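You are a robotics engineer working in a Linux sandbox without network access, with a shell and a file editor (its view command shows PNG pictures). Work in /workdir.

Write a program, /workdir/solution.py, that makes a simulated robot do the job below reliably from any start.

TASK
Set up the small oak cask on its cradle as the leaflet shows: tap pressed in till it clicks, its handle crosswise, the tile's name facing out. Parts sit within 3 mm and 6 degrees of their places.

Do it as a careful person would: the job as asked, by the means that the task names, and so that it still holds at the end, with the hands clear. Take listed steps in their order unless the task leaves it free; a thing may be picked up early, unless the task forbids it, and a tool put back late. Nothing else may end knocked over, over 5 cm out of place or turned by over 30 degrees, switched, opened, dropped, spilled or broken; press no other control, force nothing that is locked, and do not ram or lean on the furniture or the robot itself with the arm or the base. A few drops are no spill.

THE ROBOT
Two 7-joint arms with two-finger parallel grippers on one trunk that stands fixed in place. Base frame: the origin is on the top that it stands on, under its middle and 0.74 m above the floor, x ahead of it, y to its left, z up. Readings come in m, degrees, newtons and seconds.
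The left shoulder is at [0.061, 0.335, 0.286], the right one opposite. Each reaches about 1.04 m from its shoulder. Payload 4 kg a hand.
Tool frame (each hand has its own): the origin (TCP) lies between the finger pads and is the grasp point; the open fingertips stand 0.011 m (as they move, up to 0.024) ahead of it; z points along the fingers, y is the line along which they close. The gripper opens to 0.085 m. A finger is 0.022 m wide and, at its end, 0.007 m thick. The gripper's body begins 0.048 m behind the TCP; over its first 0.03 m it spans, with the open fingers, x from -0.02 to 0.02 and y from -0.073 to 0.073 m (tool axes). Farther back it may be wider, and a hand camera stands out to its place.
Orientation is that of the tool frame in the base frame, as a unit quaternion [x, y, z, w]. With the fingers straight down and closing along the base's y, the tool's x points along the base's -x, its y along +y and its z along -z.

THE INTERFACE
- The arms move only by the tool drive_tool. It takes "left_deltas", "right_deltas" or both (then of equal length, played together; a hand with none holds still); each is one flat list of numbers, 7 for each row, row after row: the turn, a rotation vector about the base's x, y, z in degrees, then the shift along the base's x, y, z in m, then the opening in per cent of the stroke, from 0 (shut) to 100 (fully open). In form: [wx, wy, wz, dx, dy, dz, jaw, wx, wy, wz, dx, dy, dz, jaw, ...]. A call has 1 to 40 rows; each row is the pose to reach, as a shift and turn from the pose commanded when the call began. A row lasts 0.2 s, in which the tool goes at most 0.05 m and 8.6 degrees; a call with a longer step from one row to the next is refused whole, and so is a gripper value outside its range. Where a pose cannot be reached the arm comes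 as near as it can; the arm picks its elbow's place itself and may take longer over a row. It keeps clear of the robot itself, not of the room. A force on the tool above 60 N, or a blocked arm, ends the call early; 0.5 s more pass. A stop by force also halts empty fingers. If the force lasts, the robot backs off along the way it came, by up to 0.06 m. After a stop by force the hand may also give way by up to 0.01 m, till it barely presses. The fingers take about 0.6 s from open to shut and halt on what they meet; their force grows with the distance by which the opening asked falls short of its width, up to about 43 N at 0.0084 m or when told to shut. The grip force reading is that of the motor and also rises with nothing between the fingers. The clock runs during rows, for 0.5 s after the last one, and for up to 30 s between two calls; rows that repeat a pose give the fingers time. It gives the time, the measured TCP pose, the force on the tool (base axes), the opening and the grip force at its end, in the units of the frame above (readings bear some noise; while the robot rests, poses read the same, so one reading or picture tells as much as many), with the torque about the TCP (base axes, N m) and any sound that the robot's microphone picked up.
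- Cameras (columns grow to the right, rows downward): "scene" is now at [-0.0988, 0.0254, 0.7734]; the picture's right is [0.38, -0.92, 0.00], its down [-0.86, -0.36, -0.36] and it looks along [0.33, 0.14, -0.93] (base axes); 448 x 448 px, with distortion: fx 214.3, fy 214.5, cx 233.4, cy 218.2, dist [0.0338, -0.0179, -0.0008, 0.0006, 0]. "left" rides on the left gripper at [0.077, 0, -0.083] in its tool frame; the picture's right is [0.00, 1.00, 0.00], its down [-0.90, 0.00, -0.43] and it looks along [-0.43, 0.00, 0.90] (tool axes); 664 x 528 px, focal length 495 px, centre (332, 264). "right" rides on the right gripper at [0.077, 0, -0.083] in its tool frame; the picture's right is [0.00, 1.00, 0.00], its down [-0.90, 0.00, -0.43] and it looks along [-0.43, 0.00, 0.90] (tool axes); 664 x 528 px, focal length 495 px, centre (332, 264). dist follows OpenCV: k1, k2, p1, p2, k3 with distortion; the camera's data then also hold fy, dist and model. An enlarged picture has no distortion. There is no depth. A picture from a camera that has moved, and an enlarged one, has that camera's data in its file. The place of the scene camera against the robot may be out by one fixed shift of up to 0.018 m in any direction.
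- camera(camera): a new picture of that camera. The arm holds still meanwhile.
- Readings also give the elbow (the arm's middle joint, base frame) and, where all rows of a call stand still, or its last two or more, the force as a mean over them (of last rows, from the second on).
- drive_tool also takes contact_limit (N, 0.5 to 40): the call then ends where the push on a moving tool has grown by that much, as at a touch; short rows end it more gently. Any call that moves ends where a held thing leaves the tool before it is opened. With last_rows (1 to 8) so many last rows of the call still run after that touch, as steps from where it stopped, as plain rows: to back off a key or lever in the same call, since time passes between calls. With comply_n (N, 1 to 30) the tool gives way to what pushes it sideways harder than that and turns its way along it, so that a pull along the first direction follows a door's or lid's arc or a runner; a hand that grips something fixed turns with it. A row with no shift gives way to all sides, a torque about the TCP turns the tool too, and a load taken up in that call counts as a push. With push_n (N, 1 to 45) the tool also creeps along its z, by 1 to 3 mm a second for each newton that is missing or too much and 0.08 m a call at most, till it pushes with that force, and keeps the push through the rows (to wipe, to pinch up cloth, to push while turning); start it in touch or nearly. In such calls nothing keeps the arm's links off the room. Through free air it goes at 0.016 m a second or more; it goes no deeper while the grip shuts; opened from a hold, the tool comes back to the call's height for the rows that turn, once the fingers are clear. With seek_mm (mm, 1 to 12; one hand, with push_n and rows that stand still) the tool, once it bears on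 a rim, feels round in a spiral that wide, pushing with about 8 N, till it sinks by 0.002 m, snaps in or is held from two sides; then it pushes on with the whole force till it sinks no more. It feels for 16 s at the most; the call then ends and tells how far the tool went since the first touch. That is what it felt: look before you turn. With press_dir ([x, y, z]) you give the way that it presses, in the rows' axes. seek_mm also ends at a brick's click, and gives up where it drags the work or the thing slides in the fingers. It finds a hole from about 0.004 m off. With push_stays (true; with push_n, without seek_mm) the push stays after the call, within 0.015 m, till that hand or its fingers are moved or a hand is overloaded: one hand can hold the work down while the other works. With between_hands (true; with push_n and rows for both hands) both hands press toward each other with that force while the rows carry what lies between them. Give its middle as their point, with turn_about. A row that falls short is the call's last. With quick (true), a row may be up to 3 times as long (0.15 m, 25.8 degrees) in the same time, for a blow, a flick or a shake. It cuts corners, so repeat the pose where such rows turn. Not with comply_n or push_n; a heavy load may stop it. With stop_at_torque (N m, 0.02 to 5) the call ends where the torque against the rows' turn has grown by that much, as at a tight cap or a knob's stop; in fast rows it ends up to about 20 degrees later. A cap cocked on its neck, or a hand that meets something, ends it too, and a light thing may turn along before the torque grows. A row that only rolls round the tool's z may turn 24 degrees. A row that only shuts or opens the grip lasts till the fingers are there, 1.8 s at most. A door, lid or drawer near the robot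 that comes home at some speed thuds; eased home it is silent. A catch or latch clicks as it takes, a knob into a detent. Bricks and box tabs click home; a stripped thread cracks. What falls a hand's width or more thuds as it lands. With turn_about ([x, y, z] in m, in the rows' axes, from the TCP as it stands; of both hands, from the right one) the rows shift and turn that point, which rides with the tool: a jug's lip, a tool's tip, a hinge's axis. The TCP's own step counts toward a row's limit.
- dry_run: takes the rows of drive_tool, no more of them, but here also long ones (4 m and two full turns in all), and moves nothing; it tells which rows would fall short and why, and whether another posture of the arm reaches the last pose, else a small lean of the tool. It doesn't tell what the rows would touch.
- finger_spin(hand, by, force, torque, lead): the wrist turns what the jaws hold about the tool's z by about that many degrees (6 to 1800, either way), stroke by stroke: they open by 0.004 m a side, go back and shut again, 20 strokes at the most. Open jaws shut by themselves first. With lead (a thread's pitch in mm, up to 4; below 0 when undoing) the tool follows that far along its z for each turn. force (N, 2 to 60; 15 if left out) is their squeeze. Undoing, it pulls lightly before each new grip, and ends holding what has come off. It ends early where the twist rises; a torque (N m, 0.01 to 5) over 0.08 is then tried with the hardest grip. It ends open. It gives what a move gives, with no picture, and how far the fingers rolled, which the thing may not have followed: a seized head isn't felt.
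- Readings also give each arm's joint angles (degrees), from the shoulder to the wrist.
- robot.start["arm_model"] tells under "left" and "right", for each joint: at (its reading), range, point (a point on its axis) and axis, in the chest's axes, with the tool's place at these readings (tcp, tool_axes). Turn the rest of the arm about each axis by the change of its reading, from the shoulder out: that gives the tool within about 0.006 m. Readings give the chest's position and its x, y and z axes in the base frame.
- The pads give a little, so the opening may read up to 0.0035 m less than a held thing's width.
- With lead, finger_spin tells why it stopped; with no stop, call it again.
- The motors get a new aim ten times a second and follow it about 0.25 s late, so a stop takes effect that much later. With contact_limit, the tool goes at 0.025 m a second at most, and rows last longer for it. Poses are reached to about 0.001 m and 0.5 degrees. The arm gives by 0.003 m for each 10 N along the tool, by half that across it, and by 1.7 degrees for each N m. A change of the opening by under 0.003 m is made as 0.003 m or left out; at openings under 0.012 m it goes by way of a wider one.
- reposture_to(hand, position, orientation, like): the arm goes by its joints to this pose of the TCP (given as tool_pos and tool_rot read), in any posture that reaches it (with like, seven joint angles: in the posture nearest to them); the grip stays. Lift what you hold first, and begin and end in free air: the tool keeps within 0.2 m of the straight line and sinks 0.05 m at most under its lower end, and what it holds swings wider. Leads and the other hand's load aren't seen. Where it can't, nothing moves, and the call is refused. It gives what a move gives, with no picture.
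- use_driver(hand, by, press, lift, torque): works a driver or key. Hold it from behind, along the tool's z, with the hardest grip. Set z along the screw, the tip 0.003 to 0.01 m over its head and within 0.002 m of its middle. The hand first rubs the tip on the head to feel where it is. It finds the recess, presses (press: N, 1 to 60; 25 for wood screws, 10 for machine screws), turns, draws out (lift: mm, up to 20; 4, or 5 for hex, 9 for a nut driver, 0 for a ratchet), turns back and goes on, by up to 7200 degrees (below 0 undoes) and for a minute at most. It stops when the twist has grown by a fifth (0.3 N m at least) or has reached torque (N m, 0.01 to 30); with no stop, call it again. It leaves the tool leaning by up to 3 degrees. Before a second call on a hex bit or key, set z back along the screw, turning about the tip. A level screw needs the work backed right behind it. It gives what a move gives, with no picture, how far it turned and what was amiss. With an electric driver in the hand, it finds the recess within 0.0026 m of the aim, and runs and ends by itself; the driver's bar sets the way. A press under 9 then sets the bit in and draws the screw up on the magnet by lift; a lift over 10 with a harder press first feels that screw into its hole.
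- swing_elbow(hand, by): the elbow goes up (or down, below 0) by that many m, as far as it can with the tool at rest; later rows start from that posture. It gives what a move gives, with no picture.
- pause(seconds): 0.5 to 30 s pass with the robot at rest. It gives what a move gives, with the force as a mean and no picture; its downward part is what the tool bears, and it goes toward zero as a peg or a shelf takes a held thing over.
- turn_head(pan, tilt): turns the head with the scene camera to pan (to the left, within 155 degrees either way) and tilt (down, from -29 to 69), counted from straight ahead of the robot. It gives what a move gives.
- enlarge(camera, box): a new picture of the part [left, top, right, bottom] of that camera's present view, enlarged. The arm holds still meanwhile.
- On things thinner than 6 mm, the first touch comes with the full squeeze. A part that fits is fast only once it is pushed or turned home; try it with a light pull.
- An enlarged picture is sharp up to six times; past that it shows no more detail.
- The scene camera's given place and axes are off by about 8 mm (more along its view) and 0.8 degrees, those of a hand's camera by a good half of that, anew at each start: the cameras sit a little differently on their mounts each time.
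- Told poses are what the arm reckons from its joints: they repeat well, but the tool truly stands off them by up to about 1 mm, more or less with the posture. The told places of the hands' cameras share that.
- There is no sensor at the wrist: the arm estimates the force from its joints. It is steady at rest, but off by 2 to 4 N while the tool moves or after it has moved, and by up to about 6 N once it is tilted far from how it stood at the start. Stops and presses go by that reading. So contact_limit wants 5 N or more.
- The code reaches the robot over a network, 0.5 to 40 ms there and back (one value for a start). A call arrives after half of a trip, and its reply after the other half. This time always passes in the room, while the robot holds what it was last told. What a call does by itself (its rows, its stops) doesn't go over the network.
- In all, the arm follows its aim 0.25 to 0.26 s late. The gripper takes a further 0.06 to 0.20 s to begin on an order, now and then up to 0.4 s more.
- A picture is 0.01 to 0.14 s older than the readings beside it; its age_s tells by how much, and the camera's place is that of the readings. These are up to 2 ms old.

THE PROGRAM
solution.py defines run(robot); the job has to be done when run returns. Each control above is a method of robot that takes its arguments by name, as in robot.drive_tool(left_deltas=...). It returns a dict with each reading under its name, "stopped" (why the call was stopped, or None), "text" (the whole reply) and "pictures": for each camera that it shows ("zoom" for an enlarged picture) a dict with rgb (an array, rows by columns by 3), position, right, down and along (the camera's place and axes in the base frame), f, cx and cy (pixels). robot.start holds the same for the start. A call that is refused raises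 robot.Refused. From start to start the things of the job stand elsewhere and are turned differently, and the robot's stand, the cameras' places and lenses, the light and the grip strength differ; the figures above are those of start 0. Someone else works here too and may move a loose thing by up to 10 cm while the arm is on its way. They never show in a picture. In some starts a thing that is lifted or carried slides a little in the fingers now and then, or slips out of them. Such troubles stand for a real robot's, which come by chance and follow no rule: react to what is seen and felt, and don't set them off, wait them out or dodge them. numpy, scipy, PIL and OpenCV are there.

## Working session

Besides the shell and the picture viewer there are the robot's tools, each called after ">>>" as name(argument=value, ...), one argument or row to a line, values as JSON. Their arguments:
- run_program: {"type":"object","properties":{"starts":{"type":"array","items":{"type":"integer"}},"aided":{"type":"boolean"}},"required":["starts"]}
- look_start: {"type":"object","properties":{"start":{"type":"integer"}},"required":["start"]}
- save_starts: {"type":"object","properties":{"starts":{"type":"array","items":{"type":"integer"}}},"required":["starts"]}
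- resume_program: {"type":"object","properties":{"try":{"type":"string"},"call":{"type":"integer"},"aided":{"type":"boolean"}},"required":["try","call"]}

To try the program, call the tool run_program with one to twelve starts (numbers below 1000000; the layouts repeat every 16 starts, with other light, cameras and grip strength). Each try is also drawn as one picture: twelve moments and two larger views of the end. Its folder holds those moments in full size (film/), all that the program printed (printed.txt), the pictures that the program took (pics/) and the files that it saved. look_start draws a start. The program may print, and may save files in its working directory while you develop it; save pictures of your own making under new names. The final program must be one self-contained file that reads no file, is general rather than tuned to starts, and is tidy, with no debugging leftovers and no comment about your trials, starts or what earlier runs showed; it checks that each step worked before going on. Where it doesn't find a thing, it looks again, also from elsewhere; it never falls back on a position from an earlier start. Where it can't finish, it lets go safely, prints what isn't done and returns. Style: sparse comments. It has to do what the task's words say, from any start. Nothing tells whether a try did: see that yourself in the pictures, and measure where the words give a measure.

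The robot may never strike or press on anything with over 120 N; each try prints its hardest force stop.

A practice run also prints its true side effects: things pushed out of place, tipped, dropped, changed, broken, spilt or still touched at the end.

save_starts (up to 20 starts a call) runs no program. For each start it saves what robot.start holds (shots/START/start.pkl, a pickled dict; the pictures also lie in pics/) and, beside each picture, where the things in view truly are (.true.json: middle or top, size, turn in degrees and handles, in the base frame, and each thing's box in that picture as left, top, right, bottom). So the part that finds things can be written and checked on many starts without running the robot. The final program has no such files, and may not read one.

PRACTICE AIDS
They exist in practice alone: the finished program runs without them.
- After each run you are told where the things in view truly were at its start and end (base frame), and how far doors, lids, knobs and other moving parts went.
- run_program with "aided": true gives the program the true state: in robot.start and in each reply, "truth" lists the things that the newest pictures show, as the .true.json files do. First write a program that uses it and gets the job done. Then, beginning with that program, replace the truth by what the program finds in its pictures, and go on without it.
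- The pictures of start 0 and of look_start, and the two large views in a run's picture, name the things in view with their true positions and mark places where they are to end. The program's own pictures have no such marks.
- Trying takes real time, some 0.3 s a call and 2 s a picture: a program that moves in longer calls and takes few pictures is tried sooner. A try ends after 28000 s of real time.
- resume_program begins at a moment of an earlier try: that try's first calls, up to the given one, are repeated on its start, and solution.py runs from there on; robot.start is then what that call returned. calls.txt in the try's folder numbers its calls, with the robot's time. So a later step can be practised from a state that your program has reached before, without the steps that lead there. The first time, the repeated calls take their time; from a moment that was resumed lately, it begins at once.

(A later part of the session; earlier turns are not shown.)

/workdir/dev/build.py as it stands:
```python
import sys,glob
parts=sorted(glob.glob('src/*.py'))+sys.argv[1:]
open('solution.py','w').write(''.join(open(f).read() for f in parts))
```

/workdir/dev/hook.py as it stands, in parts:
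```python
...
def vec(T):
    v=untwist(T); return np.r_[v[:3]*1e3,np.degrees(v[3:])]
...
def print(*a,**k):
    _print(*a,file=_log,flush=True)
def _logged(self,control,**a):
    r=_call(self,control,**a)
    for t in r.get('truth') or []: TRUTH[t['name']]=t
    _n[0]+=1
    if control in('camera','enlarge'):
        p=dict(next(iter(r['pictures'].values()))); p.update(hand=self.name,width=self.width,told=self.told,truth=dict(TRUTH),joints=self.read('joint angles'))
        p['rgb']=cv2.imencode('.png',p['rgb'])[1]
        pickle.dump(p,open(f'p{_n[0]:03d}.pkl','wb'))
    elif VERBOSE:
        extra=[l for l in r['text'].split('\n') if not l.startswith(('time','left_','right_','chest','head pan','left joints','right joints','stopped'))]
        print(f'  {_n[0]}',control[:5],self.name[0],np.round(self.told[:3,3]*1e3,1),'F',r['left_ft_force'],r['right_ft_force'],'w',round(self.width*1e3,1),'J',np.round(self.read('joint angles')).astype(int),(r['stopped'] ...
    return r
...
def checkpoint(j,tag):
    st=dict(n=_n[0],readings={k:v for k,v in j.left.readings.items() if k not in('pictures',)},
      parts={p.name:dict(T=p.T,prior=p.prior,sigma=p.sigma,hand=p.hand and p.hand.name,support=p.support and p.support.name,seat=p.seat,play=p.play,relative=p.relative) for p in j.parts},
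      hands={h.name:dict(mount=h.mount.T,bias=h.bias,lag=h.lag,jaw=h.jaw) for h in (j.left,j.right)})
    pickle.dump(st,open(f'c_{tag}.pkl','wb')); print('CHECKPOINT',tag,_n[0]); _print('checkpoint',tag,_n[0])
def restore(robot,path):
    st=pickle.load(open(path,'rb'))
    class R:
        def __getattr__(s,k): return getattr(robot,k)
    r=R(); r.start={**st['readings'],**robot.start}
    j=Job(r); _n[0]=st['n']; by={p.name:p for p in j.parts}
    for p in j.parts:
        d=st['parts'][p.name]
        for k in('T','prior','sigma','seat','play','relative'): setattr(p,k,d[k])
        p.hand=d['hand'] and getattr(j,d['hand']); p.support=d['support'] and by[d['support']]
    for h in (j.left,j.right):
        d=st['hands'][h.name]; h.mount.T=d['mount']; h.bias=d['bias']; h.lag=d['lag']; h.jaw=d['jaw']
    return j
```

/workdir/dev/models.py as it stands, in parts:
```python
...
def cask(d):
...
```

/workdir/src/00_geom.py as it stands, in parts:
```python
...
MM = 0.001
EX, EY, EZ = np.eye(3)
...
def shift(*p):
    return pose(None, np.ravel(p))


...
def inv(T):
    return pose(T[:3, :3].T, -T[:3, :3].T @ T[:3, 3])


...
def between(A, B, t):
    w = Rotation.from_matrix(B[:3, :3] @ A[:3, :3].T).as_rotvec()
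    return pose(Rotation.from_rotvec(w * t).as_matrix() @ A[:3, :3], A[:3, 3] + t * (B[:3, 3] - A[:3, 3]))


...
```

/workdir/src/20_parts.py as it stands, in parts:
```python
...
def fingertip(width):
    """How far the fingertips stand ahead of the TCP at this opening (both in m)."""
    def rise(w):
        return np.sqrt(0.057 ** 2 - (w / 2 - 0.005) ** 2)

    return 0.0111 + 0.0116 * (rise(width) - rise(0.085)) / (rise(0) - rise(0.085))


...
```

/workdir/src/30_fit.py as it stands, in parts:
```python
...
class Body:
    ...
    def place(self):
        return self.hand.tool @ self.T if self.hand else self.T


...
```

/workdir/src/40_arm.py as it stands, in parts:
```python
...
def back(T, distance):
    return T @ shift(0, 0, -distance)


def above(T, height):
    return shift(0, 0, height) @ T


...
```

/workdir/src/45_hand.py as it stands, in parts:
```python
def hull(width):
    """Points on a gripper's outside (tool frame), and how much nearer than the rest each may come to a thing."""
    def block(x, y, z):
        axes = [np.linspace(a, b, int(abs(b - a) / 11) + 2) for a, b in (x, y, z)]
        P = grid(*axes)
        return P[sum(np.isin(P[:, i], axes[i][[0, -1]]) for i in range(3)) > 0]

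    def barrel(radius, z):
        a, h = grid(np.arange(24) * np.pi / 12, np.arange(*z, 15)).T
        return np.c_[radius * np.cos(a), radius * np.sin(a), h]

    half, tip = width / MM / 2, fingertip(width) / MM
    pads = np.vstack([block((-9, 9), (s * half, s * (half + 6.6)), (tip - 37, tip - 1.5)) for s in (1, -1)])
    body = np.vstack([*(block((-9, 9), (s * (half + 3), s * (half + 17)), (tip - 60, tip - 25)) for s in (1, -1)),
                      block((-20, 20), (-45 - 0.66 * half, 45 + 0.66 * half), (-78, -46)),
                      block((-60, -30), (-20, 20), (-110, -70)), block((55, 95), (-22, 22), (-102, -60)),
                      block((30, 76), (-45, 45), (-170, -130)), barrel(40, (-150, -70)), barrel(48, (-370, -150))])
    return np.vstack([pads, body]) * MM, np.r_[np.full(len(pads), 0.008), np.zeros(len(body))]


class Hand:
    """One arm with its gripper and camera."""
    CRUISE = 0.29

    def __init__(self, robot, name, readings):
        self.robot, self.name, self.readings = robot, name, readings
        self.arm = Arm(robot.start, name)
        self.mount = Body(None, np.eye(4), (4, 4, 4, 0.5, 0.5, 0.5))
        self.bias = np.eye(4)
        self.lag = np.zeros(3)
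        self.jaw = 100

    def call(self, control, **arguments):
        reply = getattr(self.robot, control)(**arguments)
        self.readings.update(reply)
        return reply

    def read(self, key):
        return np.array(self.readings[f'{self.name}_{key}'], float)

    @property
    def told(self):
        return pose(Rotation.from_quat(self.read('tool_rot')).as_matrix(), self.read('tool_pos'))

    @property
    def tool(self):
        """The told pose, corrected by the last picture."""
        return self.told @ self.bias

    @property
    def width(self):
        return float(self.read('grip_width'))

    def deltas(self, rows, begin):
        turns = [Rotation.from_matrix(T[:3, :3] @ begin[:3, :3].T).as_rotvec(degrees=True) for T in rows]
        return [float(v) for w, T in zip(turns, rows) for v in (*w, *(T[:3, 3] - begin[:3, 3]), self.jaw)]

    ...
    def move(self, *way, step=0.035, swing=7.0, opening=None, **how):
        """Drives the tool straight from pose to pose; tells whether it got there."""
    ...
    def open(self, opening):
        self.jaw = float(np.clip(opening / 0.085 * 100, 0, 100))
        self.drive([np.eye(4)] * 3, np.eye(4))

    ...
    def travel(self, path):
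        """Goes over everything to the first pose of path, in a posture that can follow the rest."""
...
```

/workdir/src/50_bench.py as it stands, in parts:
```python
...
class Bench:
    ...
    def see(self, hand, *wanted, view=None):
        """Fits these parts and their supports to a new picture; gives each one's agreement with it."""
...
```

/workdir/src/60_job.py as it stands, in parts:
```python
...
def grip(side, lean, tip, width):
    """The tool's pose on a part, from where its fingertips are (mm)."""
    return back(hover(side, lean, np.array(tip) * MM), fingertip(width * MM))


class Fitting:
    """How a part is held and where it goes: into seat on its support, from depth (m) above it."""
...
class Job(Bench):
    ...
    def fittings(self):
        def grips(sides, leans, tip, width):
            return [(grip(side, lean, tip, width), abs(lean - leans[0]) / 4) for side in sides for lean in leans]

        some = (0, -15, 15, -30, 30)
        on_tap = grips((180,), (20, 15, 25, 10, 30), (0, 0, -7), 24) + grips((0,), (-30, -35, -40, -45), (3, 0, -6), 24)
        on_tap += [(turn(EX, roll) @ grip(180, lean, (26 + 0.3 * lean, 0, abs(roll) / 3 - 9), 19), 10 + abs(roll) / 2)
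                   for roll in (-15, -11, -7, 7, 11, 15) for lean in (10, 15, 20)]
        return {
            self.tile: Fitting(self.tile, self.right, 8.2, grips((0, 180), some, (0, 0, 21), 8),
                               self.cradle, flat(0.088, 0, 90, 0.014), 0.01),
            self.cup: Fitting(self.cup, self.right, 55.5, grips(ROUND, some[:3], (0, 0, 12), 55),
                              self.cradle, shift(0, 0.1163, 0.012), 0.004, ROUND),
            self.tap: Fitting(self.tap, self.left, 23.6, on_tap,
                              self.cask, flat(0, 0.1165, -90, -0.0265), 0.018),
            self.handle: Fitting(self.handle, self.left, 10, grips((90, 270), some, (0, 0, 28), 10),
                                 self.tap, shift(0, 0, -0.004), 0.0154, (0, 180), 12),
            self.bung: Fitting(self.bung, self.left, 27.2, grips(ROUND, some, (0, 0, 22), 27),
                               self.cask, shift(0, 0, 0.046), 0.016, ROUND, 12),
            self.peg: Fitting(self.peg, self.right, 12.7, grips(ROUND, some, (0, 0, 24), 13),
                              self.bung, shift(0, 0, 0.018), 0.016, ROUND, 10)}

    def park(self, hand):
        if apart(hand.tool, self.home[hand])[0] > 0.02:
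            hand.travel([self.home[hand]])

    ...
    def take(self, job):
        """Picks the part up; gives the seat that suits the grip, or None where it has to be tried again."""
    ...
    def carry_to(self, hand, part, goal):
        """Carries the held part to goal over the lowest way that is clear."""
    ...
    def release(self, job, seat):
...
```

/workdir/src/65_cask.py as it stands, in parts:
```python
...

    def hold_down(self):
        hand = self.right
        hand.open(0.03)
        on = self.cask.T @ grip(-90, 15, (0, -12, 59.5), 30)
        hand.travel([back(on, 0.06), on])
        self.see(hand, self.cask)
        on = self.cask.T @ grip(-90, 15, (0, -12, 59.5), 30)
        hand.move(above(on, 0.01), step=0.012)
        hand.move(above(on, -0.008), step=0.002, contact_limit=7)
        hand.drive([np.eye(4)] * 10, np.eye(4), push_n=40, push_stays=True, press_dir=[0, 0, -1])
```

```bash
cd /workdir && python3 - <<'E'
s=open('src/45_hand.py').read()
s=s.replace("""        self.lag = np.zeros(3)
        self.jaw = 100
""","""        self.lag, self.tare = np.zeros(3), np.zeros(3)
        self.jaw = 100
""")
s=s.replace("""    def deltas(self""","""    @property
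    def load(self):
        return self.read('ft_force') - self.tare

    def deltas(self""")
s+='''

def bear(loads):
    """Shifts each hand's aim so that it comes nearer to bearing its load (N, base axes); gives the reply."""
    rows = {}
    for hand, load in loads.items():
        offset = shift(np.clip((hand.load - load) * [0.45, 0.45, 0.3], -6, 6) * MM)
        rows[f'{hand.name}_deltas'] = hand.deltas([between(np.eye(4), offset, t) for t in (0.3, 0.7, 1, 1)], np.eye(4))
        hand.lag = np.zeros(3)
    return hand.call('drive_tool', **rows)
'''
open('src/45_hand.py','w').write(s)
s=open('src/65_cask.py').read()
a=s.index('    def hold_down')
s=s[:a]+'''    def hold_down(self):
        hand = self.right
        astride = grip(-90, 10, (0, -12, 59.5), 30)
        hand.open(0.03)
        hand.travel([back(self.cask.T @ astride, 0.06), self.cask.T @ astride])
        self.see(hand, self.cask)
        hand.move(above(self.cask.T @ astride, 0.008), step=0.012)
        hand.tare = hand.read('ft_force')
        hand.move(above(self.cask.T @ astride, -0.008), step=0.002, contact_limit=7)
        for _ in range(4):
            bear({hand: 42 * EZ})
'''
open('src/65_cask.py','w').write(s)
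s=open('dev/hook.py').read()
s=s.replace("lag=h.lag,","lag=h.lag,tare=h.tare,").replace("h.lag=d['lag'];","h.lag=d['lag']; h.tare=d.get('tare',np.zeros(3));")
s=s.replace("np.round(self.told[:3,3]*1e3,1),'F'","np.round(self.told[:3,3]*1e3,1),*([np.round(np.array(r['left_tool_pos'])*1e3,1)] if len([k for k in a if 'deltas' in k])>1 else []),'F'")
open('dev/hook.py','w').write(s)
E
cat > dev/e10.py <<'E'

def probe(j,part,top=30):
    job=j.fittings()[part]; hand=job.hand
    seat=j.take(job)
    def tool_at(h): return job.support.place@seat@shift(0,0,h)@inv(part.T)
    j.carry_to(hand,part,job.support.place@seat@shift(0,0,job.depth+0.025))
    j.see(hand,job.support,part)
    hand.move(tool_at(job.depth+0.006),step=0.008)
    j.see(hand,job.support,part)
    hand.move(tool_at(job.depth+0.002),step=0.003)
    hand.tare=hand.read('ft_force')
    checkpoint(j,part.name.split()[-1]+'0')
    hand.move(tool_at(-0.012),step=0.002,contact_limit=7)
    for F in range(5,top,5):
        r=bear({hand:F*EZ})
        print('   left',vec(inv(job.support.place@seat)@part.place),hand.load)
    bear({hand:0*EZ});bear({hand:0*EZ})
    j.see(hand,job.support,part)
    j.release(job,seat)
    checkpoint(j,part.name.split()[-1])

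def run(robot):
    j=restore(robot,'/workdir/runs/013_start1/c_taken.pkl')
    j.hold_down()
    job=j.fittings()[j.tap]; part,hand=j.tap,j.left; seat=job.seat
    def at(d): return j.cask.place@seat@shift(-d,0,0)
    j.carry_to(hand,part,at(0.018+0.025))
    j.see(hand,j.cask,part)
    hand.move(at(0.018+0.006)@inv(part.T),step=0.008)
    j.see(hand,j.cask,part)
    hand.move(at(0.018+0.002)@inv(part.T),step=0.003)
    hand.tare=hand.read('ft_force')
    hand.move(at(-0.005)@inv(part.T),step=0.002,contact_limit=10)
    out=-at(0)[:3,0]
    for F in (10,18,26,32,38,44,50,50):
        r=bear({hand:F*out,j.right:42*EZ-0.6*F*out})
        print('   left',vec(inv(at(0))@part.place),hand.load,j.right.load)
        if 'snap' in r['text']: break
    for k in range(3): bear({hand:0*out,j.right:42*EZ})
    print('   left',vec(inv(at(0))@part.place),hand.load,j.right.load)
    j.release(job,seat)
    checkpoint(j,'tap')
    probe(j,j.handle)
    for k in range(3): bear({j.right:0*EZ})
    j.right.move(above(j.right.tool,0.04)); j.park(j.right)
    probe(j,j.bung)
    j.park(j.left)
    probe(j,j.peg)
E
python3 dev/build.py dev/hook.py dev/e10.py
```

```text
(no output)
```

>>> resume_program(
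  try="013_start1",
  call=80,
)

```text
start 1: the program ran to its end; ended at 361 s after 113 calls; force stops 0; side effects: none; picture: runs/016_start1/film.png
truly, at the start (base frame, m): cask cradle middle [0.356, 0.202, 0.042], turned 90.0 degrees; name tile middle [0.147, -0.108, 0.034], turned 58.0 degrees; drip cup middle [0.377, -0.094, 0.015], turned 62.0 degrees; small oak cask middle [0.159, 0.125, 0.074], turned -167.0 degrees; tap handle middle [0.324, 0.578, 0.032], turned 110.0 degrees; cask bung middle [0.305, 0.629, 0.031], turned 110.0 degrees; vent peg middle [0.187, -0.045, 0.033], turned 58.0 degrees; wooden tap middle [0.352, 0.5, 0.028], turned -160.0 degrees; tap holder middle [0.33, 0.559, 0.012], turned 110.0 degrees; cask chock middle [0.159, 0.125, 0.02], turned 103.0 degrees; tile holder middle [0.163, -0.083, 0.012], turned 58.0 degrees
truly, at the end (base frame, m): cask cradle middle [0.356, 0.2, 0.042], turned 90.0 degrees; name tile middle [0.424, 0.167, 0.034], turned 90.0 degrees; drip cup middle [0.336, 0.284, 0.027], turned 62.0 degrees; small oak cask middle [0.336, 0.165, 0.118], turned -180.0 degrees; tap handle middle [0.335, 0.281, 0.107], turned 91.0 degrees; cask bung middle [0.336, 0.166, 0.183], turned 120.0 degrees; vent peg middle [0.335, 0.166, 0.202], turned 60.0 degrees; wooden tap middle [0.335, 0.254, 0.083], turned -180.0 degrees; tap holder middle [0.33, 0.559, 0.012], turned 110.0 degrees; cask chock middle [0.16, 0.123, 0.02], turned 102.0 degrees; tile holder middle [0.163, -0.083, 0.012], turned 58.0 degrees
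checkpoint tap 108
checkpoint handle0 122
checkpoint handle 134
checkpoint bung0 154
checkpoint bung 166
checkpoint peg0 181
checkpoint peg 193
```

```bash
cd /workdir && cat runs/016_start1/log.txt | sed 's/J \[[^]]*\]//' | grep -v 'cradle \|holder ' | cut -c1-190
```

```text
  81 drive r [339.6  47.1 158.9] F [2.5, 0.0, -1.9] [-3.4, 2.3, -0.1] w 30.0   
  82 drive r [339.7  47.4 289.8] F [2.4, 0.0, -2.1] [-3.4, 1.1, -0.9] w 30.0   
  83 repos r [334.7 143.8 290.5] F [2.4, 0.0, -2.0] [1.0, -1.0, -0.8] w 30.0   
  84 drive r [334.2 143.2 257.5] F [2.4, 0.0, -2.0] [0.8, -0.9, -0.3] w 30.0   
85 see r slack [-0.05 -0.01 -0.08 -0.    0.   -0.  ]
      cask 0.95 moved [ 1.68  0.79  0.38 -0.01 -0.16 -0.05] seat [-0.29  0.66 -0.17 -0.05 -0.09 -0.15]
  86 drive r [335.1 154.6 207. ] F [2.3, 0.0, -1.9] [-0.1, -0.2, 0.0] w 30.0   
  87 drive r [335.1 155.  202.1] F [2.3, 0.0, -2.0] [0.2, -0.4, 1.1] w 30.0  stopped in row 7 (right hand): the force on the tool changed by as much as  
  88 drive r [335.3 155.  202. ] F [2.3, 0.0, -1.9] [-0.6, -2.6, 9.6] w 30.4   
  89 drive r [334.9 155.  201.8] F [2.2, 0.1, -1.9] [-2.2, -3.7, 18.4] w 30.8   
  90 drive r [335.1 154.7 202.3] F [2.3, 0.0, -2.0] [-1.3, -2.3, 26.7] w 29.3   
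  91 drive r [334.9 154.7 202.3] F [2.3, 0.0, -1.9] [-1.7, -2.3, 31.5] w 29.3   
  92 drive l [335.8 337.5 104.7] F [0.8, -3.4, 0.5] [-1.7, -2.1, 31.6] w 23.9   
93 see l slack [ 0.04  0.23 -0.25 -0.1   0.04  0.03]
      cask 0.70 moved [-0.66 -0.61  0.31  0.09  1.59  0.05] seat [ 0.19  2.02  0.14  0.03  1.49 -0.15]
      tap 0.61 moved [ 0.36  0.3   0.08 -0.52 -0.41  0.3 ] inhand [-2.15 -0.13 15.18]
  94 drive l [334.5 318.4 105. ] F [0.6, 0.5, -2.1] [-1.7, -1.9, 31.7] w 23.9   
95 see l slack [ 0.02  0.37 -0.3  -0.06  0.02  0.02]
      cask 0.71 moved [-0.55 -0.69 -0.12 -0.02 -1.11  0.06] seat [0.06 0.83 0.04 0.02 0.38 0.03]
      tap 0.70 moved [ 0.24 -0.16  0.11  0.28  0.    0.25] inhand [-2.31 -0.34 15.33]
  96 drive l [334.6 314.  105.3] F [0.8, 0.5, -2.0] [-1.4, -1.7, 31.6] w 23.9   
  97 drive l [335.  295.5 105.9] F [0.0, 0.4, -1.9] [0.3, 0.0, 1.3] w 23.9  stopped in row 14 (left hand): the force on the tool changed by as much as  
  98 drive r [335.3 158.1 203. ] [335.1 293.5 105.5] F [-1.2, 6.3, -2.1] [-1.6, -4.1, 10.8] w 28.5   
   left [0.13 0.61 0.04 0.41 0.48 0.21] [-2.   5.8 -0.1] [-1.5 -3.9 10.8]
  99 drive r [335.1 159.9 202.8] [335.1 293.1 106. ] F [-3.4, 21.1, -2.4] [-2.8, -9.5, 20.3] w 29.3   
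   left [0.39 0.63 0.46 0.49 1.06 0.23] [-4.2 20.6 -0.4] [-2.7 -9.3 20.3]
  100 drive r [335.4 161.5 202.7] [334.8 293.1 105.7] F [-1.2, 23.5, -0.8] [-3.3, -12.9, 29.4] w 29.3   
   left [0.43 0.39 0.18 0.63 0.9  0.41] [-2.  23.   1.2] [ -3.2 -12.7  29.4]
  101 drive r [335.2 163.3 202.6] [334.3 292.4 106.8] F [-1.6, 31.1, -3.0] [-1.2, -15.6, 33.7] w 29.6   
   left [ 1.02 -0.05  1.21  0.73  1.38  0.76] [-2.4 30.6 -1. ] [ -1.1 -15.4  33.7]
  102 drive r [335.2 166.8 202.9] [334.4 289.5 104.7] F [0.9, 32.4, -6.0] [-3.1, -16.9, 38.0] w 29.6   heard: snap
   left [ 3.94  0.02 -0.87  0.68  1.3   0.59] [ 0.1 31.9 -4. ] [ -3.  -16.7  38. ]
  103 drive r [335.1 166.3 203. ] [334.3 289.4 104.6] F [4.6, 15.9, -2.1] [0.1, -8.9, 37.1] w 29.6   
  104 drive r [334.7 165.9 202.9] [334.3 289.4 104.5] F [4.8, 2.8, -0.4] [1.6, -1.8, 37.8] w 30.0   
  105 drive r [334.7 165.8 203. ] [334.4 289.4 104.4] F [1.4, 2.4, -0.4] [0.9, -0.9, 39.2] w 30.0   
   left [ 4.15 -0.04 -1.11  0.55  0.82  0.4 ] [0.6 1.9 1.6] [ 1.  -0.7 39.2]
  106 drive l [333.9 288.6 104.8] F [0.2, -1.3, -1.9] [0.8, -1.0, 39.1] w 37.6   
  107 drive l [333.  304.2 147. ] F [1.7, -1.8, -0.4] [0.8, -1.3, 39.0] w 37.6   
108 see l slack [ 0.01  0.27 -0.35 -0.07  0.04  0.04]
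      cask 0.63 moved [ 0.13 -1.73 -0.11 -0.05 -0.37  0.08] seat [-0.32  0.49 -0.06 -0.03 -0.   -0.13]
      tap 0.77 moved [-2.89  0.23  1.03 -0.13 -0.66 -0.4 ] seat [-0.48  0.02  0.16  0.04  0.21 -0.09]
CHECKPOINT tap 108
plan handle 18.0 side 20.0 0.0 lean 0.0 roll 0.0
  109 drive l [332.3 304.2 290.1] F [-1.2, -0.4, -1.7] [0.5, -1.3, 39.1] w 37.6   
  110 repos l [322.9 576.  290.7] F [1.5, -3.7, -2.5] [0.7, -1.1, 39.1] w 37.6   
  111 drive l [323.4 575.7 110.1] F [0.5, -0.2, -1.7] [0.7, -1.3, 39.1] w 37.6   
112 see l slack [-0.05  0.55 -1.34 -0.04  0.01  0.01]
      handle 1.00 moved [ 0.67  1.06  0.1  -0.04  0.6   0.15] seat [-0.12  0.09  0.11 -0.04  0.6   0.11]
  113 drive l [322.2 576.9  94.8] F [-0.2, -1.1, 1.5] [0.4, -1.0, 39.0] w 32.3   
  114 drive l [322.2 577.3  60.5] F [-0.5, 0.8, -0.3] [0.3, -1.2, 39.1] w 32.3   
115 see l slack [ 0.03  0.52 -1.12 -0.    0.02  0.01]
      handle 1.00 moved [ 0.65 -0.08  0.11  0.15 -0.45 -0.1 ] seat [ 0.3   0.07  0.23  0.1   0.14 -0.01]
  116 drive l [322.2 577.4  60.8] F [-0.5, 0.8, -0.3] [0.5, -1.1, 39.1] w 9.9   
  117 drive l [322.2 577.3  86. ] F [-0.1, -0.6, -1.8] [0.3, -1.2, 39.1] w 9.9   
  118 drive l [334.8 284.2 178.7] F [-0.2, -2.0, -0.7] [0.4, -1.2, 39.1] w 9.9   
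119 see l slack [ 0.02 -0.02 -0.22  0.05 -0.03  0.02]
      cask 0.81 moved [-0.16 -0.19 -0.42 -0.63  0.75 -0.06] seat [ 0.31 -0.89 -0.48 -0.66  0.74 -0.11]
      tap 0.91 moved [ 0.79 -0.37 -2.54 -1.   -1.1   0.03] seat [-0.19  0.05 -0.68 -0.21 -0.26  0.01]
      handle 0.71 moved [-0.19 -0.42 -1.05  0.06  0.21 -0.04] inhand [-0.33 -0.12 50.82]
  120 drive l [335.  285.4 157.8] F [-1.6, -0.1, 1.4] [0.3, -0.9, 39.2] w 9.9   
121 see l slack [-0.01  0.34  0.02 -0.02 -0.04 -0.  ]
      cask 0.66 moved [-0.07  0.08  0.32  0.01 -3.22  0.03] seat [ 0.57 -0.83 -0.17 -0.66 -2.48 -0.1 ]
      tap 0.88 moved [ 0.02 -0.57 -0.17 -0.45 -0.55  0.27] seat [-0.08 -1.94 -1.12 -3.88 -0.8   0.27]
      handle 0.74 moved [ 0.15  0.58  0.27  0.   -0.04  0.03] inhand [-0.21 -0.1  50.73]
  122 drive l [335.5 285.6 154.7] F [0.0, -1.3, 1.2] [0.2, -1.1, 39.2] w 9.9   
CHECKPOINT handle0 122
  123 drive l [335.6 285.1 138.5] F [0.3, 2.0, 2.5] [0.9, 0.0, 3.2] w 9.9  stopped in row 12 (left hand): the force on the tool changed by as much as  
  124 drive l [335.7 285.3 138.3] F [-0.2, -2.5, 4.2] [1.1, 0.6, 2.7] w 9.9   
   left [-0.48 -0.27  1.57  0.16  0.61 -0.  ] [-0.2 -1.2  3. ]
  125 drive l [335.6 285.7 138.1] F [-0.3, -0.7, 8.2] [1.0, 1.0, 2.5] w 9.9   
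   left [-0.28 -0.28  1.38  0.05  0.84 -0.01] [-0.3  0.6  7. ]
  126 drive l [335.7 285.6 137.4] F [-1.6, -0.4, 12.8] [1.2, 1.4, 3.2] w 9.9   
   left [-0.67 -0.49  0.69 -0.07  1.18 -0.01] [-1.6  0.9 11.6]
  127 drive l [335.8 286.  136.4] F [-3.0, 0.4, 14.5] [1.0, 1.3, 3.6] w 9.9   
   left [-0.55 -0.73 -0.29 -0.18  1.53  0.1 ] [-3.   1.7 13.3]
  128 drive l [336.  286.6 135.2] F [-1.8, 1.3, 26.8] [0.6, 1.7, 4.1] w 9.9   
   left [-0.65 -0.96 -1.45 -0.18  2.33  0.09] [-1.8  2.6 25.6]
  129 drive l [335.9 285.8 136.3] F [1.0, -6.5, 10.3] [0.2, -0.5, 3.4] w 9.9   
  130 drive l [335.2 285.9 136.8] F [1.5, -1.0, 2.9] [0.3, -0.1, 3.5] w 9.9   
131 see l slack [-0.04  0.07 -0.33  0.01 -0.01  0.01]
      cask 0.60 moved [-0.36  0.1  -0.76  0.15  2.45  0.02] seat [-0.04 -0.88 -0.95 -0.51 -0.03 -0.15]
      tap 0.94 moved [-0.4  -0.25  0.97  3.13  0.88  0.43] seat [-0.33 -0.6   0.27  1.7  -0.07  0.67]
      handle 0.75 moved [ 0.09 -0.32  0.17  0.04  0.02  0.06] inhand [-0.22 -0.1  50.72]
  132 drive l [334.9 288.5 137.1] F [1.6, 8.6, 1.5] [-0.2, -2.1, 2.5] w 23.2   
  133 drive l [334.3 289.2 180.6] F [0.1, -2.2, -2.1] [0.5, 0.7, 2.0] w 23.6   
134 see l slack [-0.38  0.15 -0.03  0.02 -0.08 -0.01]
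      cask 0.79 moved [ 0.34 -1.59  0.5  -0.23  1.49 -0.02] seat [ 0.31 -1.37 -0.43 -0.74  1.46 -0.17]
      tap 0.20 moved [ 1.69 -0.32  0.06 -1.49 -0.21 -0.01] seat [-0.33 -0.6   0.27  1.7  -0.07  0.67]
      handle 0.96 moved [-2.56 -0.84 -1.81 -2.42 -1.77  0.19] seat [-1.76 -1.66 -2.51 -0.91  0.21  0.09]
CHECKPOINT handle 134
  135 drive r [335.1 166.2 203.7] F [0.0, -2.2, -2.2] [-1.0, -0.2, 0.8] w 28.5   
  136 drive r [335.3 166.3 203.8] F [0.0, -2.1, -2.2] [-0.8, 0.5, 0.4] w 28.5   
  137 drive r [334.4 166.7 203.9] F [-0.1, -2.2, -2.1] [0.5, -0.6, 1.0] w 28.5   
  138 drive r [333.8 166.8 243.6] F [0.0, -2.2, -2.1] [-0.1, 0.6, -0.6] w 28.5   
  139 drive r [333.6 166.4 289.7] F [-0.1, -2.1, -2.2] [0.0, -0.6, 0.3] w 28.5   
  140 repos r [ 400.3 -250.1  300.3] F [-0.1, -2.2, -2.1] [0.3, 0.2, 0.1] w 28.5   
plan bung 28.7 side 110.0 120.0 lean 0.0 roll 0.0
  141 drive l [333.7 289.  291.3] F [-0.9, -0.3, -1.8] [0.2, -0.4, 1.1] w 23.6   
  142 repos l [302.9 628.4 289.8] F [-0.4, -3.1, -0.9] [0.0, -0.4, 1.2] w 23.6   
  143 drive l [303.4 627.9 108.2] F [0.2, -1.8, -0.2] [0.2, -0.1, 1.2] w 23.6   
144 see l slack [ 0.01  0.43 -0.99 -0.06 -0.01 -0.  ]
      bung 0.94 moved [-1.09 -0.27 -0.1  -0.19  0.18  0.06] seat [-0.1   0.1  -0.08 -0.19  0.17  0.01]
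  145 drive l [303.  628.   92.9] F [-0.4, -0.2, 0.4] [0.1, -0.2, 1.1] w 49.8   
  146 drive l [303.5 627.3  57.8] F [1.3, -0.9, 0.4] [0.1, -0.3, 1.0] w 49.8   
147 see l slack [ 0.06  0.43 -1.09 -0.02  0.   -0.  ]
      bung 0.88 moved [ 0.17  0.11  0.03  0.13  0.1  -0.02] seat [-0.15  0.14 -0.02 -0.06  0.25 -0.07]
  148 drive l [303.5 627.3  57.8] F [-1.2, -0.8, -0.8] [0.2, -0.3, 0.9] w 27.0   
  149 drive l [303.6 627.7  82.6] F [-0.2, -1.9, -2.6] [0.1, -0.1, 0.9] w 27.0   
  150 drive l [338.6 167.3 248.8] F [-1.5, -0.4, -0.2] [0.0, -0.3, 1.0] w 27.0   
151 see l slack [ 0.02  0.08 -0.29  0.02  0.02 -0.  ]
      cask 0.87 moved [ 0.16 -1.06 -0.41  0.13 -1.32 -0.05] seat [-0.22 -2.44 -0.83 -0.61  0.13 -0.19]
      bung 0.74 moved [-0.13  0.39 -1.    0.1  -0.13  0.07] inhand [ 0.07 -0.03 44.63]
  152 drive l [335.7 166.6 230.5] F [0.0, -2.0, 1.1] [-0.1, -0.3, 1.2] w 27.0   
153 see l slack [ 0.09  0.1  -0.23  0.02  0.03 -0.  ]
      cask 0.81 moved [-0.02 -0.04  0.16 -0.01 -0.36  0.01] seat [-0.24 -2.48 -0.67 -0.63 -0.22 -0.18]
      bung 0.68 moved [-0.24 -0.31  0.11 -0.06  0.   -0.02] inhand [ 0.04 -0.01 44.62]
  154 drive l [335.1 166.  226.6] F [0.1, -0.5, 0.9] [-0.1, -0.4, 1.0] w 27.0   
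CHECKPOINT bung0 154
  155 drive l [335.4 165.4 214.6] F [0.1, 0.5, 1.8] [0.0, -0.5, 0.9] w 27.0  stopped in row 11 (left hand): the force on the tool changed by as much as  
  156 drive l [335.3 165.5 214.6] F [1.8, -1.9, 3.6] [0.0, -0.2, 0.9] w 27.0   
   left [-1.01 -0.35  5.96  0.    0.06 -0.02] [ 1.7 -1.4  2.7]
  157 drive l [335.3 165.4 214.5] F [-0.4, 0.2, 9.1] [-0.1, -0.5, 1.0] w 27.0   
   left [-1.1  -0.3   5.86  0.    0.06 -0.02] [-0.5  0.7  8.2]
  158 drive l [335.3 165.5 214.3] F [-0.2, -0.9, 12.7] [0.0, -0.4, 0.9] w 27.0   
   left [-1.04 -0.47  5.66 -0.15  0.1  -0.02] [-0.3 -0.4 11.8]
  159 drive l [335.5 165.7 212. ] F [0.2, -1.7, 12.8] [-0.1, -0.4, 1.0] w 27.0   
   left [-0.94 -0.74  3.36 -0.15  0.1  -0.02] [ 0.1 -1.2 11.9]
  160 drive l [335.9 165.2 210.6] F [-1.6, 1.7, 17.3] [0.1, -0.3, 1.0] w 27.0   
   left [-1.44 -0.87  1.95 -0.2  -0.05 -0.02] [-1.7  2.2 16.4]
  161 drive l [335.8 165.5 210.5] F [1.1, -2.3, 5.9] [0.0, -0.3, 1.2] w 27.0   
  162 drive l [335.7 165.4 210.6] F [2.4, -0.5, 1.1] [0.0, -0.3, 1.0] w 27.0   
163 see l slack [ 0.04  0.09 -0.26  0.03  0.03 -0.  ]
      cask 0.79 moved [-0.2   0.23 -0.06 -0.08 -0.06  0.05] seat [-0.44 -2.25 -0.73 -0.7  -0.28 -0.13]
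      bung 0.71 moved [ 0.31  0.27 -0.37 -0.1   0.22 -0.02] inhand [ 0.02  0.09 44.57]
  164 drive l [334.7 165.8 208.8] F [2.5, -0.8, 0.1] [-0.1, -0.3, 1.0] w 41.4   
  165 drive l [334.2 165.8 253.8] F [-0.6, -1.7, -3.1] [-0.1, -0.3, 0.9] w 41.4   
166 see l slack [-0.02 -0.06 -0.35  0.04  0.02 -0.  ]
      cask 0.87 moved [ 0.03  0.18 -0.26  0.11 -0.18 -0.08] seat [-0.1  -2.08 -0.99 -0.59 -0.46 -0.23]
      bung 0.94 moved [ 0.69  0.17  0.09  0.28 -0.59  0.01] seat [-0.87 -0.51  1.98  0.19 -0.26 -0.  ]
CHECKPOINT bung 166
  167 drive l [334.1 165.6 290.5] F [-0.5, -1.2, -2.7] [-0.1, -0.2, 1.1] w 41.4   
  168 repos l [359.9 640.2 299.9] F [1.7, -0.9, -2.0] [0.2, -0.3, 0.9] w 41.4   
plan vent peg 28.9 side 57.0 60.0 lean 0.0 roll 0.0
  169 repos r [186.9 -45.3 290. ] F [1.6, -0.9, -2.0] [0.1, 0.1, 1.0] w 28.5   
  170 drive r [187.5 -45.7 109.8] F [1.7, -1.0, -1.9] [0.3, -0.3, 0.8] w 28.5   
171 see r slack [ 0.07 -0.12 -0.06  0.04  0.   -0.  ]
      vent peg 0.75 moved [ 0.29  0.09  0.04  0.14 -0.57  0.15] seat [-0.41  0.23  0.04  0.14 -0.58 -0.  ]
  172 drive r [186.9 -46.   94.5] F [1.7, -1.0, -1.9] [-0.2, 0.3, 1.7] w 34.6   
  173 drive r [187.5 -45.7  59.5] F [1.7, -0.9, -1.9] [0.0, -0.3, 0.3] w 34.6   
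174 see r slack [ 0.13  0.1  -0.13  0.03  0.02 -0.  ]
      vent peg 0.92 moved [ 0.32  0.08 -0.01  0.12 -0.05  0.02] seat [ 0.13  0.38  0.05  0.26 -0.64  0.08]
  175 drive r [187.5 -45.7  59.6] F [1.7, -1.1, -1.9] [0.0, -0.2, 0.5] w 12.9   
  176 drive r [187.5 -44.9  84.3] F [1.7, -0.9, -1.9] [-0.3, -0.2, 0.3] w 12.9   
  177 drive r [333.7 166.2 271.3] F [1.7, -1.1, -1.9] [-1.0, -0.3, 0.6] w 12.9   
178 see r slack [-0.38 -0.09  0.12  0.03 -0.06 -0.06]
      cask 0.93 moved [1.47 0.72 0.71 0.19 0.55 0.24] seat [ 0.85 -0.16 -0.27 -0.4   0.09 -0.97]
      bung 0.90 moved [-0.35 -1.03  0.79 -0.4   0.61  0.25] seat [-0.75  0.42  2.06 -0.59  0.79  0.01]
      vent peg 0.75 moved [-0.32  0.6  -0.49  0.15  0.07 -0.08] inhand [-0.34  0.23 47.19]
  179 drive r [334.6 166.6 253.2] F [1.7, -1.1, -1.9] [0.1, -1.2, 0.6] w 12.9   
180 see r slack [-0.28 -0.07  0.16  0.03 -0.04 -0.06]
      cask 0.88 moved [-0.03 -0.27  0.15 -0.02 -0.   -0.  ] seat [ 0.18 -1.72 -0.12 -0.42  0.09  0.07]
      bung 0.86 moved [-0.08  0.17  0.15 -0.09 -0.25 -0.02] seat [-0.62  0.44  2.05 -0.69  0.52 -0.01]
      vent peg 0.69 moved [ 0.06 -0.47 -0.08 -0.3  -0.17 -0.08] inhand [-0.33  0.54 47.26]
  181 drive r [334.6 165.6 250.2] F [1.7, -1.1, -1.9] [-0.1, -0.6, 1.4] w 12.9   
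CHECKPOINT peg0 181
  182 drive r [335.3 166.  229.2] F [1.8, -1.1, -1.9] [-1.0, -1.1, 2.0] w 12.9  stopped in row 16 (right hand): the force on the tool changed by as much as 
  183 drive r [335.3 166.1 229.2] F [1.7, -1.1, -1.9] [-1.1, -1.2, 3.8] w 12.9   
   left [-0.01 -0.34 -2.37 -0.1   0.19  0.11] [-1.  -0.6  2.4]
  184 drive r [335.1 165.9 229.2] F [1.8, -1.1, -1.8] [-0.2, 0.5, 5.9] w 12.9   
   left [ 0.06 -0.25 -2.37 -0.08 -0.23  0.11] [-0.1  1.1  4.5]
  185 drive r [335.  166.1 229.2] F [1.8, -1.1, -1.8] [-0.1, -1.7, 10.3] w 12.9   
   left [ 0.13 -0.14 -2.37 -0.18 -0.17 -0.05] [ 0.  -1.1  8.9]
  186 drive r [334.9 166.1 229.1] F [1.9, -1.1, -1.9] [-1.5, -2.5, 16.2] w 12.9   
   left [ 0.16 -0.1  -2.47 -0.23 -0.27  0.11] [-1.4 -1.9 14.8]
  187 drive r [334.9 166.  228.3] F [1.8, -1.1, -1.9] [0.0, -1.4, 19.7] w 12.9   
   left [ 0.29 -0.15 -3.27 -0.25 -0.52  0.1 ] [ 0.1 -0.8 18.3]
  188 drive r [335.  166.  228.3] F [1.8, -1.1, -1.9] [1.1, 0.9, 11.1] w 12.9   
  189 drive r [335.1 166.2 228.4] F [1.9, -1.1, -1.9] [0.6, 0.0, 7.3] w 12.9   
190 see r slack [-0.08 -0.21 -0.01  0.05 -0.05 -0.01]
      cask 0.87 moved [ 0.35 -0.04  0.02 -0.03  0.07 -0.07] seat [-0.02 -1.88 -0.1  -0.44  0.15  0.13]
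      bung 0.78 moved [-0.13 -0.18 -1.44 -0.05 -0.29 -0.05] seat [-0.55  0.59  0.59 -0.81  0.24  0.01]
      vent peg 0.80 moved [ 0.11 -0.37  0.05 -0.42 -0.07 -0.04] inhand [-0.35  0.62 47.34]
  191 drive r [335.1 166.  228.3] F [1.8, -1.1, -1.9] [-0.2, -0.3, 1.4] w 26.2   
  192 drive r [333.7 165.6 269.5] F [1.9, -1.1, -2.0] [0.4, -1.5, -0.4] w 26.2   
193 see r slack [-0.01 -0.16 -0.05  0.04 -0.02 -0.  ]
      cask 0.90 moved [ 0.32  0.04  0.17  0.04 -0.1  -0.01] seat [-0.13 -1.21  0.07 -0.41  0.06  0.07]
      bung 0.92 moved [-0.09 -0.38  1.16  0.64  0.39 -0.01] seat [-0.53  0.44  1.59 -0.06  0.61  0.01]
      vent peg 0.78 moved [ 0.29  0.14  3.42  0.39  1.06 -0.12] seat [ 0.15  0.26  0.58 -0.31  0.2  -0.  ]
CHECKPOINT peg 193
```

View /workdir/runs/016_start1/film.png

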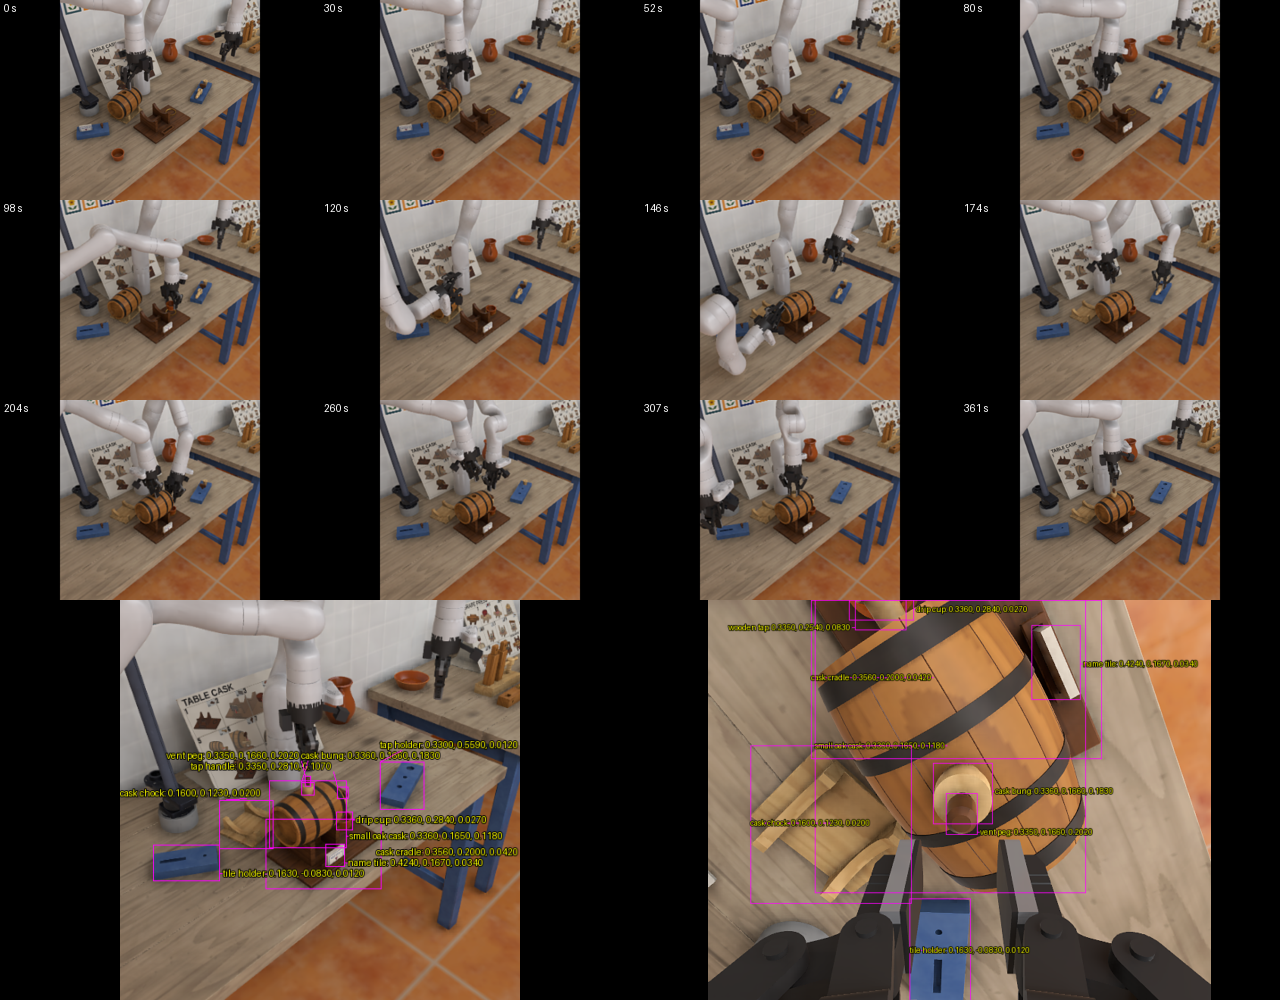

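```bash
cd /workdir && python3 - <<'E'
s=open('src/45_hand.py').read()
a=s.index("    half, tip = width / MM / 2"); b=s.index("class Hand:")
s=s[:a]+'''    half, tip = width / MM / 2, fingertip(width) / MM
    pads = np.vstack([block((-9, 9), (s * half, s * (half + 6.6)), (tip - 37, tip - 1.5)) for s in (1, -1)])
    contour = np.array([(half + 10, tip - 20), (half + 31, tip - 47), (61 + 0.28 * half, -60), (61 + 0.16 * half, -85)])
    y, z = (np.interp(np.linspace(0, 3, 13), range(4), values) for values in contour.T)
    links = [np.c_[np.full(13, x), s * y, z] for x in (-9, 9) for s in (1, -1)]
    body = np.vstack([*links, block((-20, 20), (-13 - half, 13 + half), (-78, tip - 52)),
                      block((-60, -30), (-20, 20), (-110, -70)), block((55, 95), (-22, 22), (-102, -60)),
                      block((30, 76), (-45, 45), (-170, -130)), barrel(40, (-150, -70)), barrel(48, (-370, -150))])
    return np.vstack([pads, body]) * MM, np.r_[np.full(len(pads), 0.008), np.zeros(len(body))]


'''+s[b:]
s=s.replace("* [0.45, 0.45, 0.3], -6, 6)","* 0.5, -9, 9)")
open('src/45_hand.py','w').write(s)
s=open('src/65_cask.py').read()
s=s.replace("astride = grip(-90, 10, (0, -12, 59.5), 30)\n        hand.open(0.03)","astride = grip(-90, 10, (0, -32, 51.3), 64)\n        hand.open(0.064)").replace("bear({hand: 42 * EZ})","bear({hand: 44 * EZ})")
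open('src/65_cask.py','w').write(s)
s=open('src/60_job.py').read()
s=s.replace("""Fitting(self.handle, self.left, 10, grips((90, 270), some, (0, 0, 28), 10),
                                 self.tap, shift(0, 0, -0.004), 0.0154""","""Fitting(self.handle, self.left, 38, grips((0, 180), some, (0, 0, 26), 38),
                                 self.tap, shift(0, 0, -0.006), 0.0174""")
open('src/60_job.py','w').write(s)
s=open('dev/e10.py').read()
s=s.replace("hand.move(tool_at(-0.012),step=0.002,contact_limit=7)","hand.move(tool_at(job.depth-0.005),step=0.002); hand.move(tool_at(0.003),step=0.003)").replace("top=30","top=45").replace("range(5,top,5)","range(10,top,6)")
s=s.replace("hand.move(at(-0.005)@inv(part.T),step=0.002,contact_limit=10)","hand.move(at(0.013)@inv(part.T),step=0.002); hand.move(at(0.002)@inv(part.T),step=0.003)")
s=s.replace("42*EZ-0.6*F*out","44*EZ-0.8*F*out").replace("j.right:42*EZ","j.right:44*EZ").replace("probe(j,j.handle)","probe(j,j.handle,35)")
open('dev/e10.py','w').write(s)
E
python3 dev/build.py dev/hook.py dev/e10.py
```

```text
(no output)
```

>>> resume_program(
  try="013_start1",
  call=80,
)

```text
start 1: the program ran to its end; ended at 363 s after 119 calls; force stops 0; side effects: none; picture: runs/017_start1/film.png
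truly, at the start (base frame, m): cask cradle middle [0.356, 0.202, 0.042], turned 90.0 degrees; name tile middle [0.147, -0.108, 0.034], turned 58.0 degrees; drip cup middle [0.377, -0.094, 0.015], turned 62.0 degrees; small oak cask middle [0.159, 0.125, 0.074], turned -167.0 degrees; tap handle middle [0.324, 0.578, 0.032], turned 110.0 degrees; cask bung middle [0.305, 0.629, 0.031], turned 110.0 degrees; vent peg middle [0.187, -0.045, 0.033], turned 58.0 degrees; wooden tap middle [0.352, 0.5, 0.028], turned -160.0 degrees; tap holder middle [0.33, 0.559, 0.012], turned 110.0 degrees; cask chock middle [0.159, 0.125, 0.02], turned 103.0 degrees; tile holder middle [0.163, -0.083, 0.012], turned 58.0 degrees
truly, at the end (base frame, m): cask cradle middle [0.356, 0.203, 0.042], turned 90.0 degrees; name tile middle [0.424, 0.17, 0.034], turned 90.0 degrees; drip cup middle [0.336, 0.287, 0.027], turned 62.0 degrees; small oak cask middle [0.336, 0.172, 0.118], turned -180.0 degrees; tap handle middle [0.335, 0.288, 0.108], turned 91.0 degrees; cask bung middle [0.335, 0.172, 0.181], turned 120.0 degrees; vent peg middle [0.335, 0.171, 0.199], turned 60.0 degrees; wooden tap middle [0.335, 0.26, 0.084], turned -180.0 degrees; tap holder middle [0.33, 0.559, 0.012], turned 110.0 degrees; cask chock middle [0.16, 0.123, 0.02], turned 102.0 degrees; tile holder middle [0.163, -0.083, 0.012], turned 58.0 degrees
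checkpoint tap 109
checkpoint handle0 123
checkpoint handle 136
checkpoint bung0 156
checkpoint bung 170
checkpoint peg0 185
checkpoint peg 199
```

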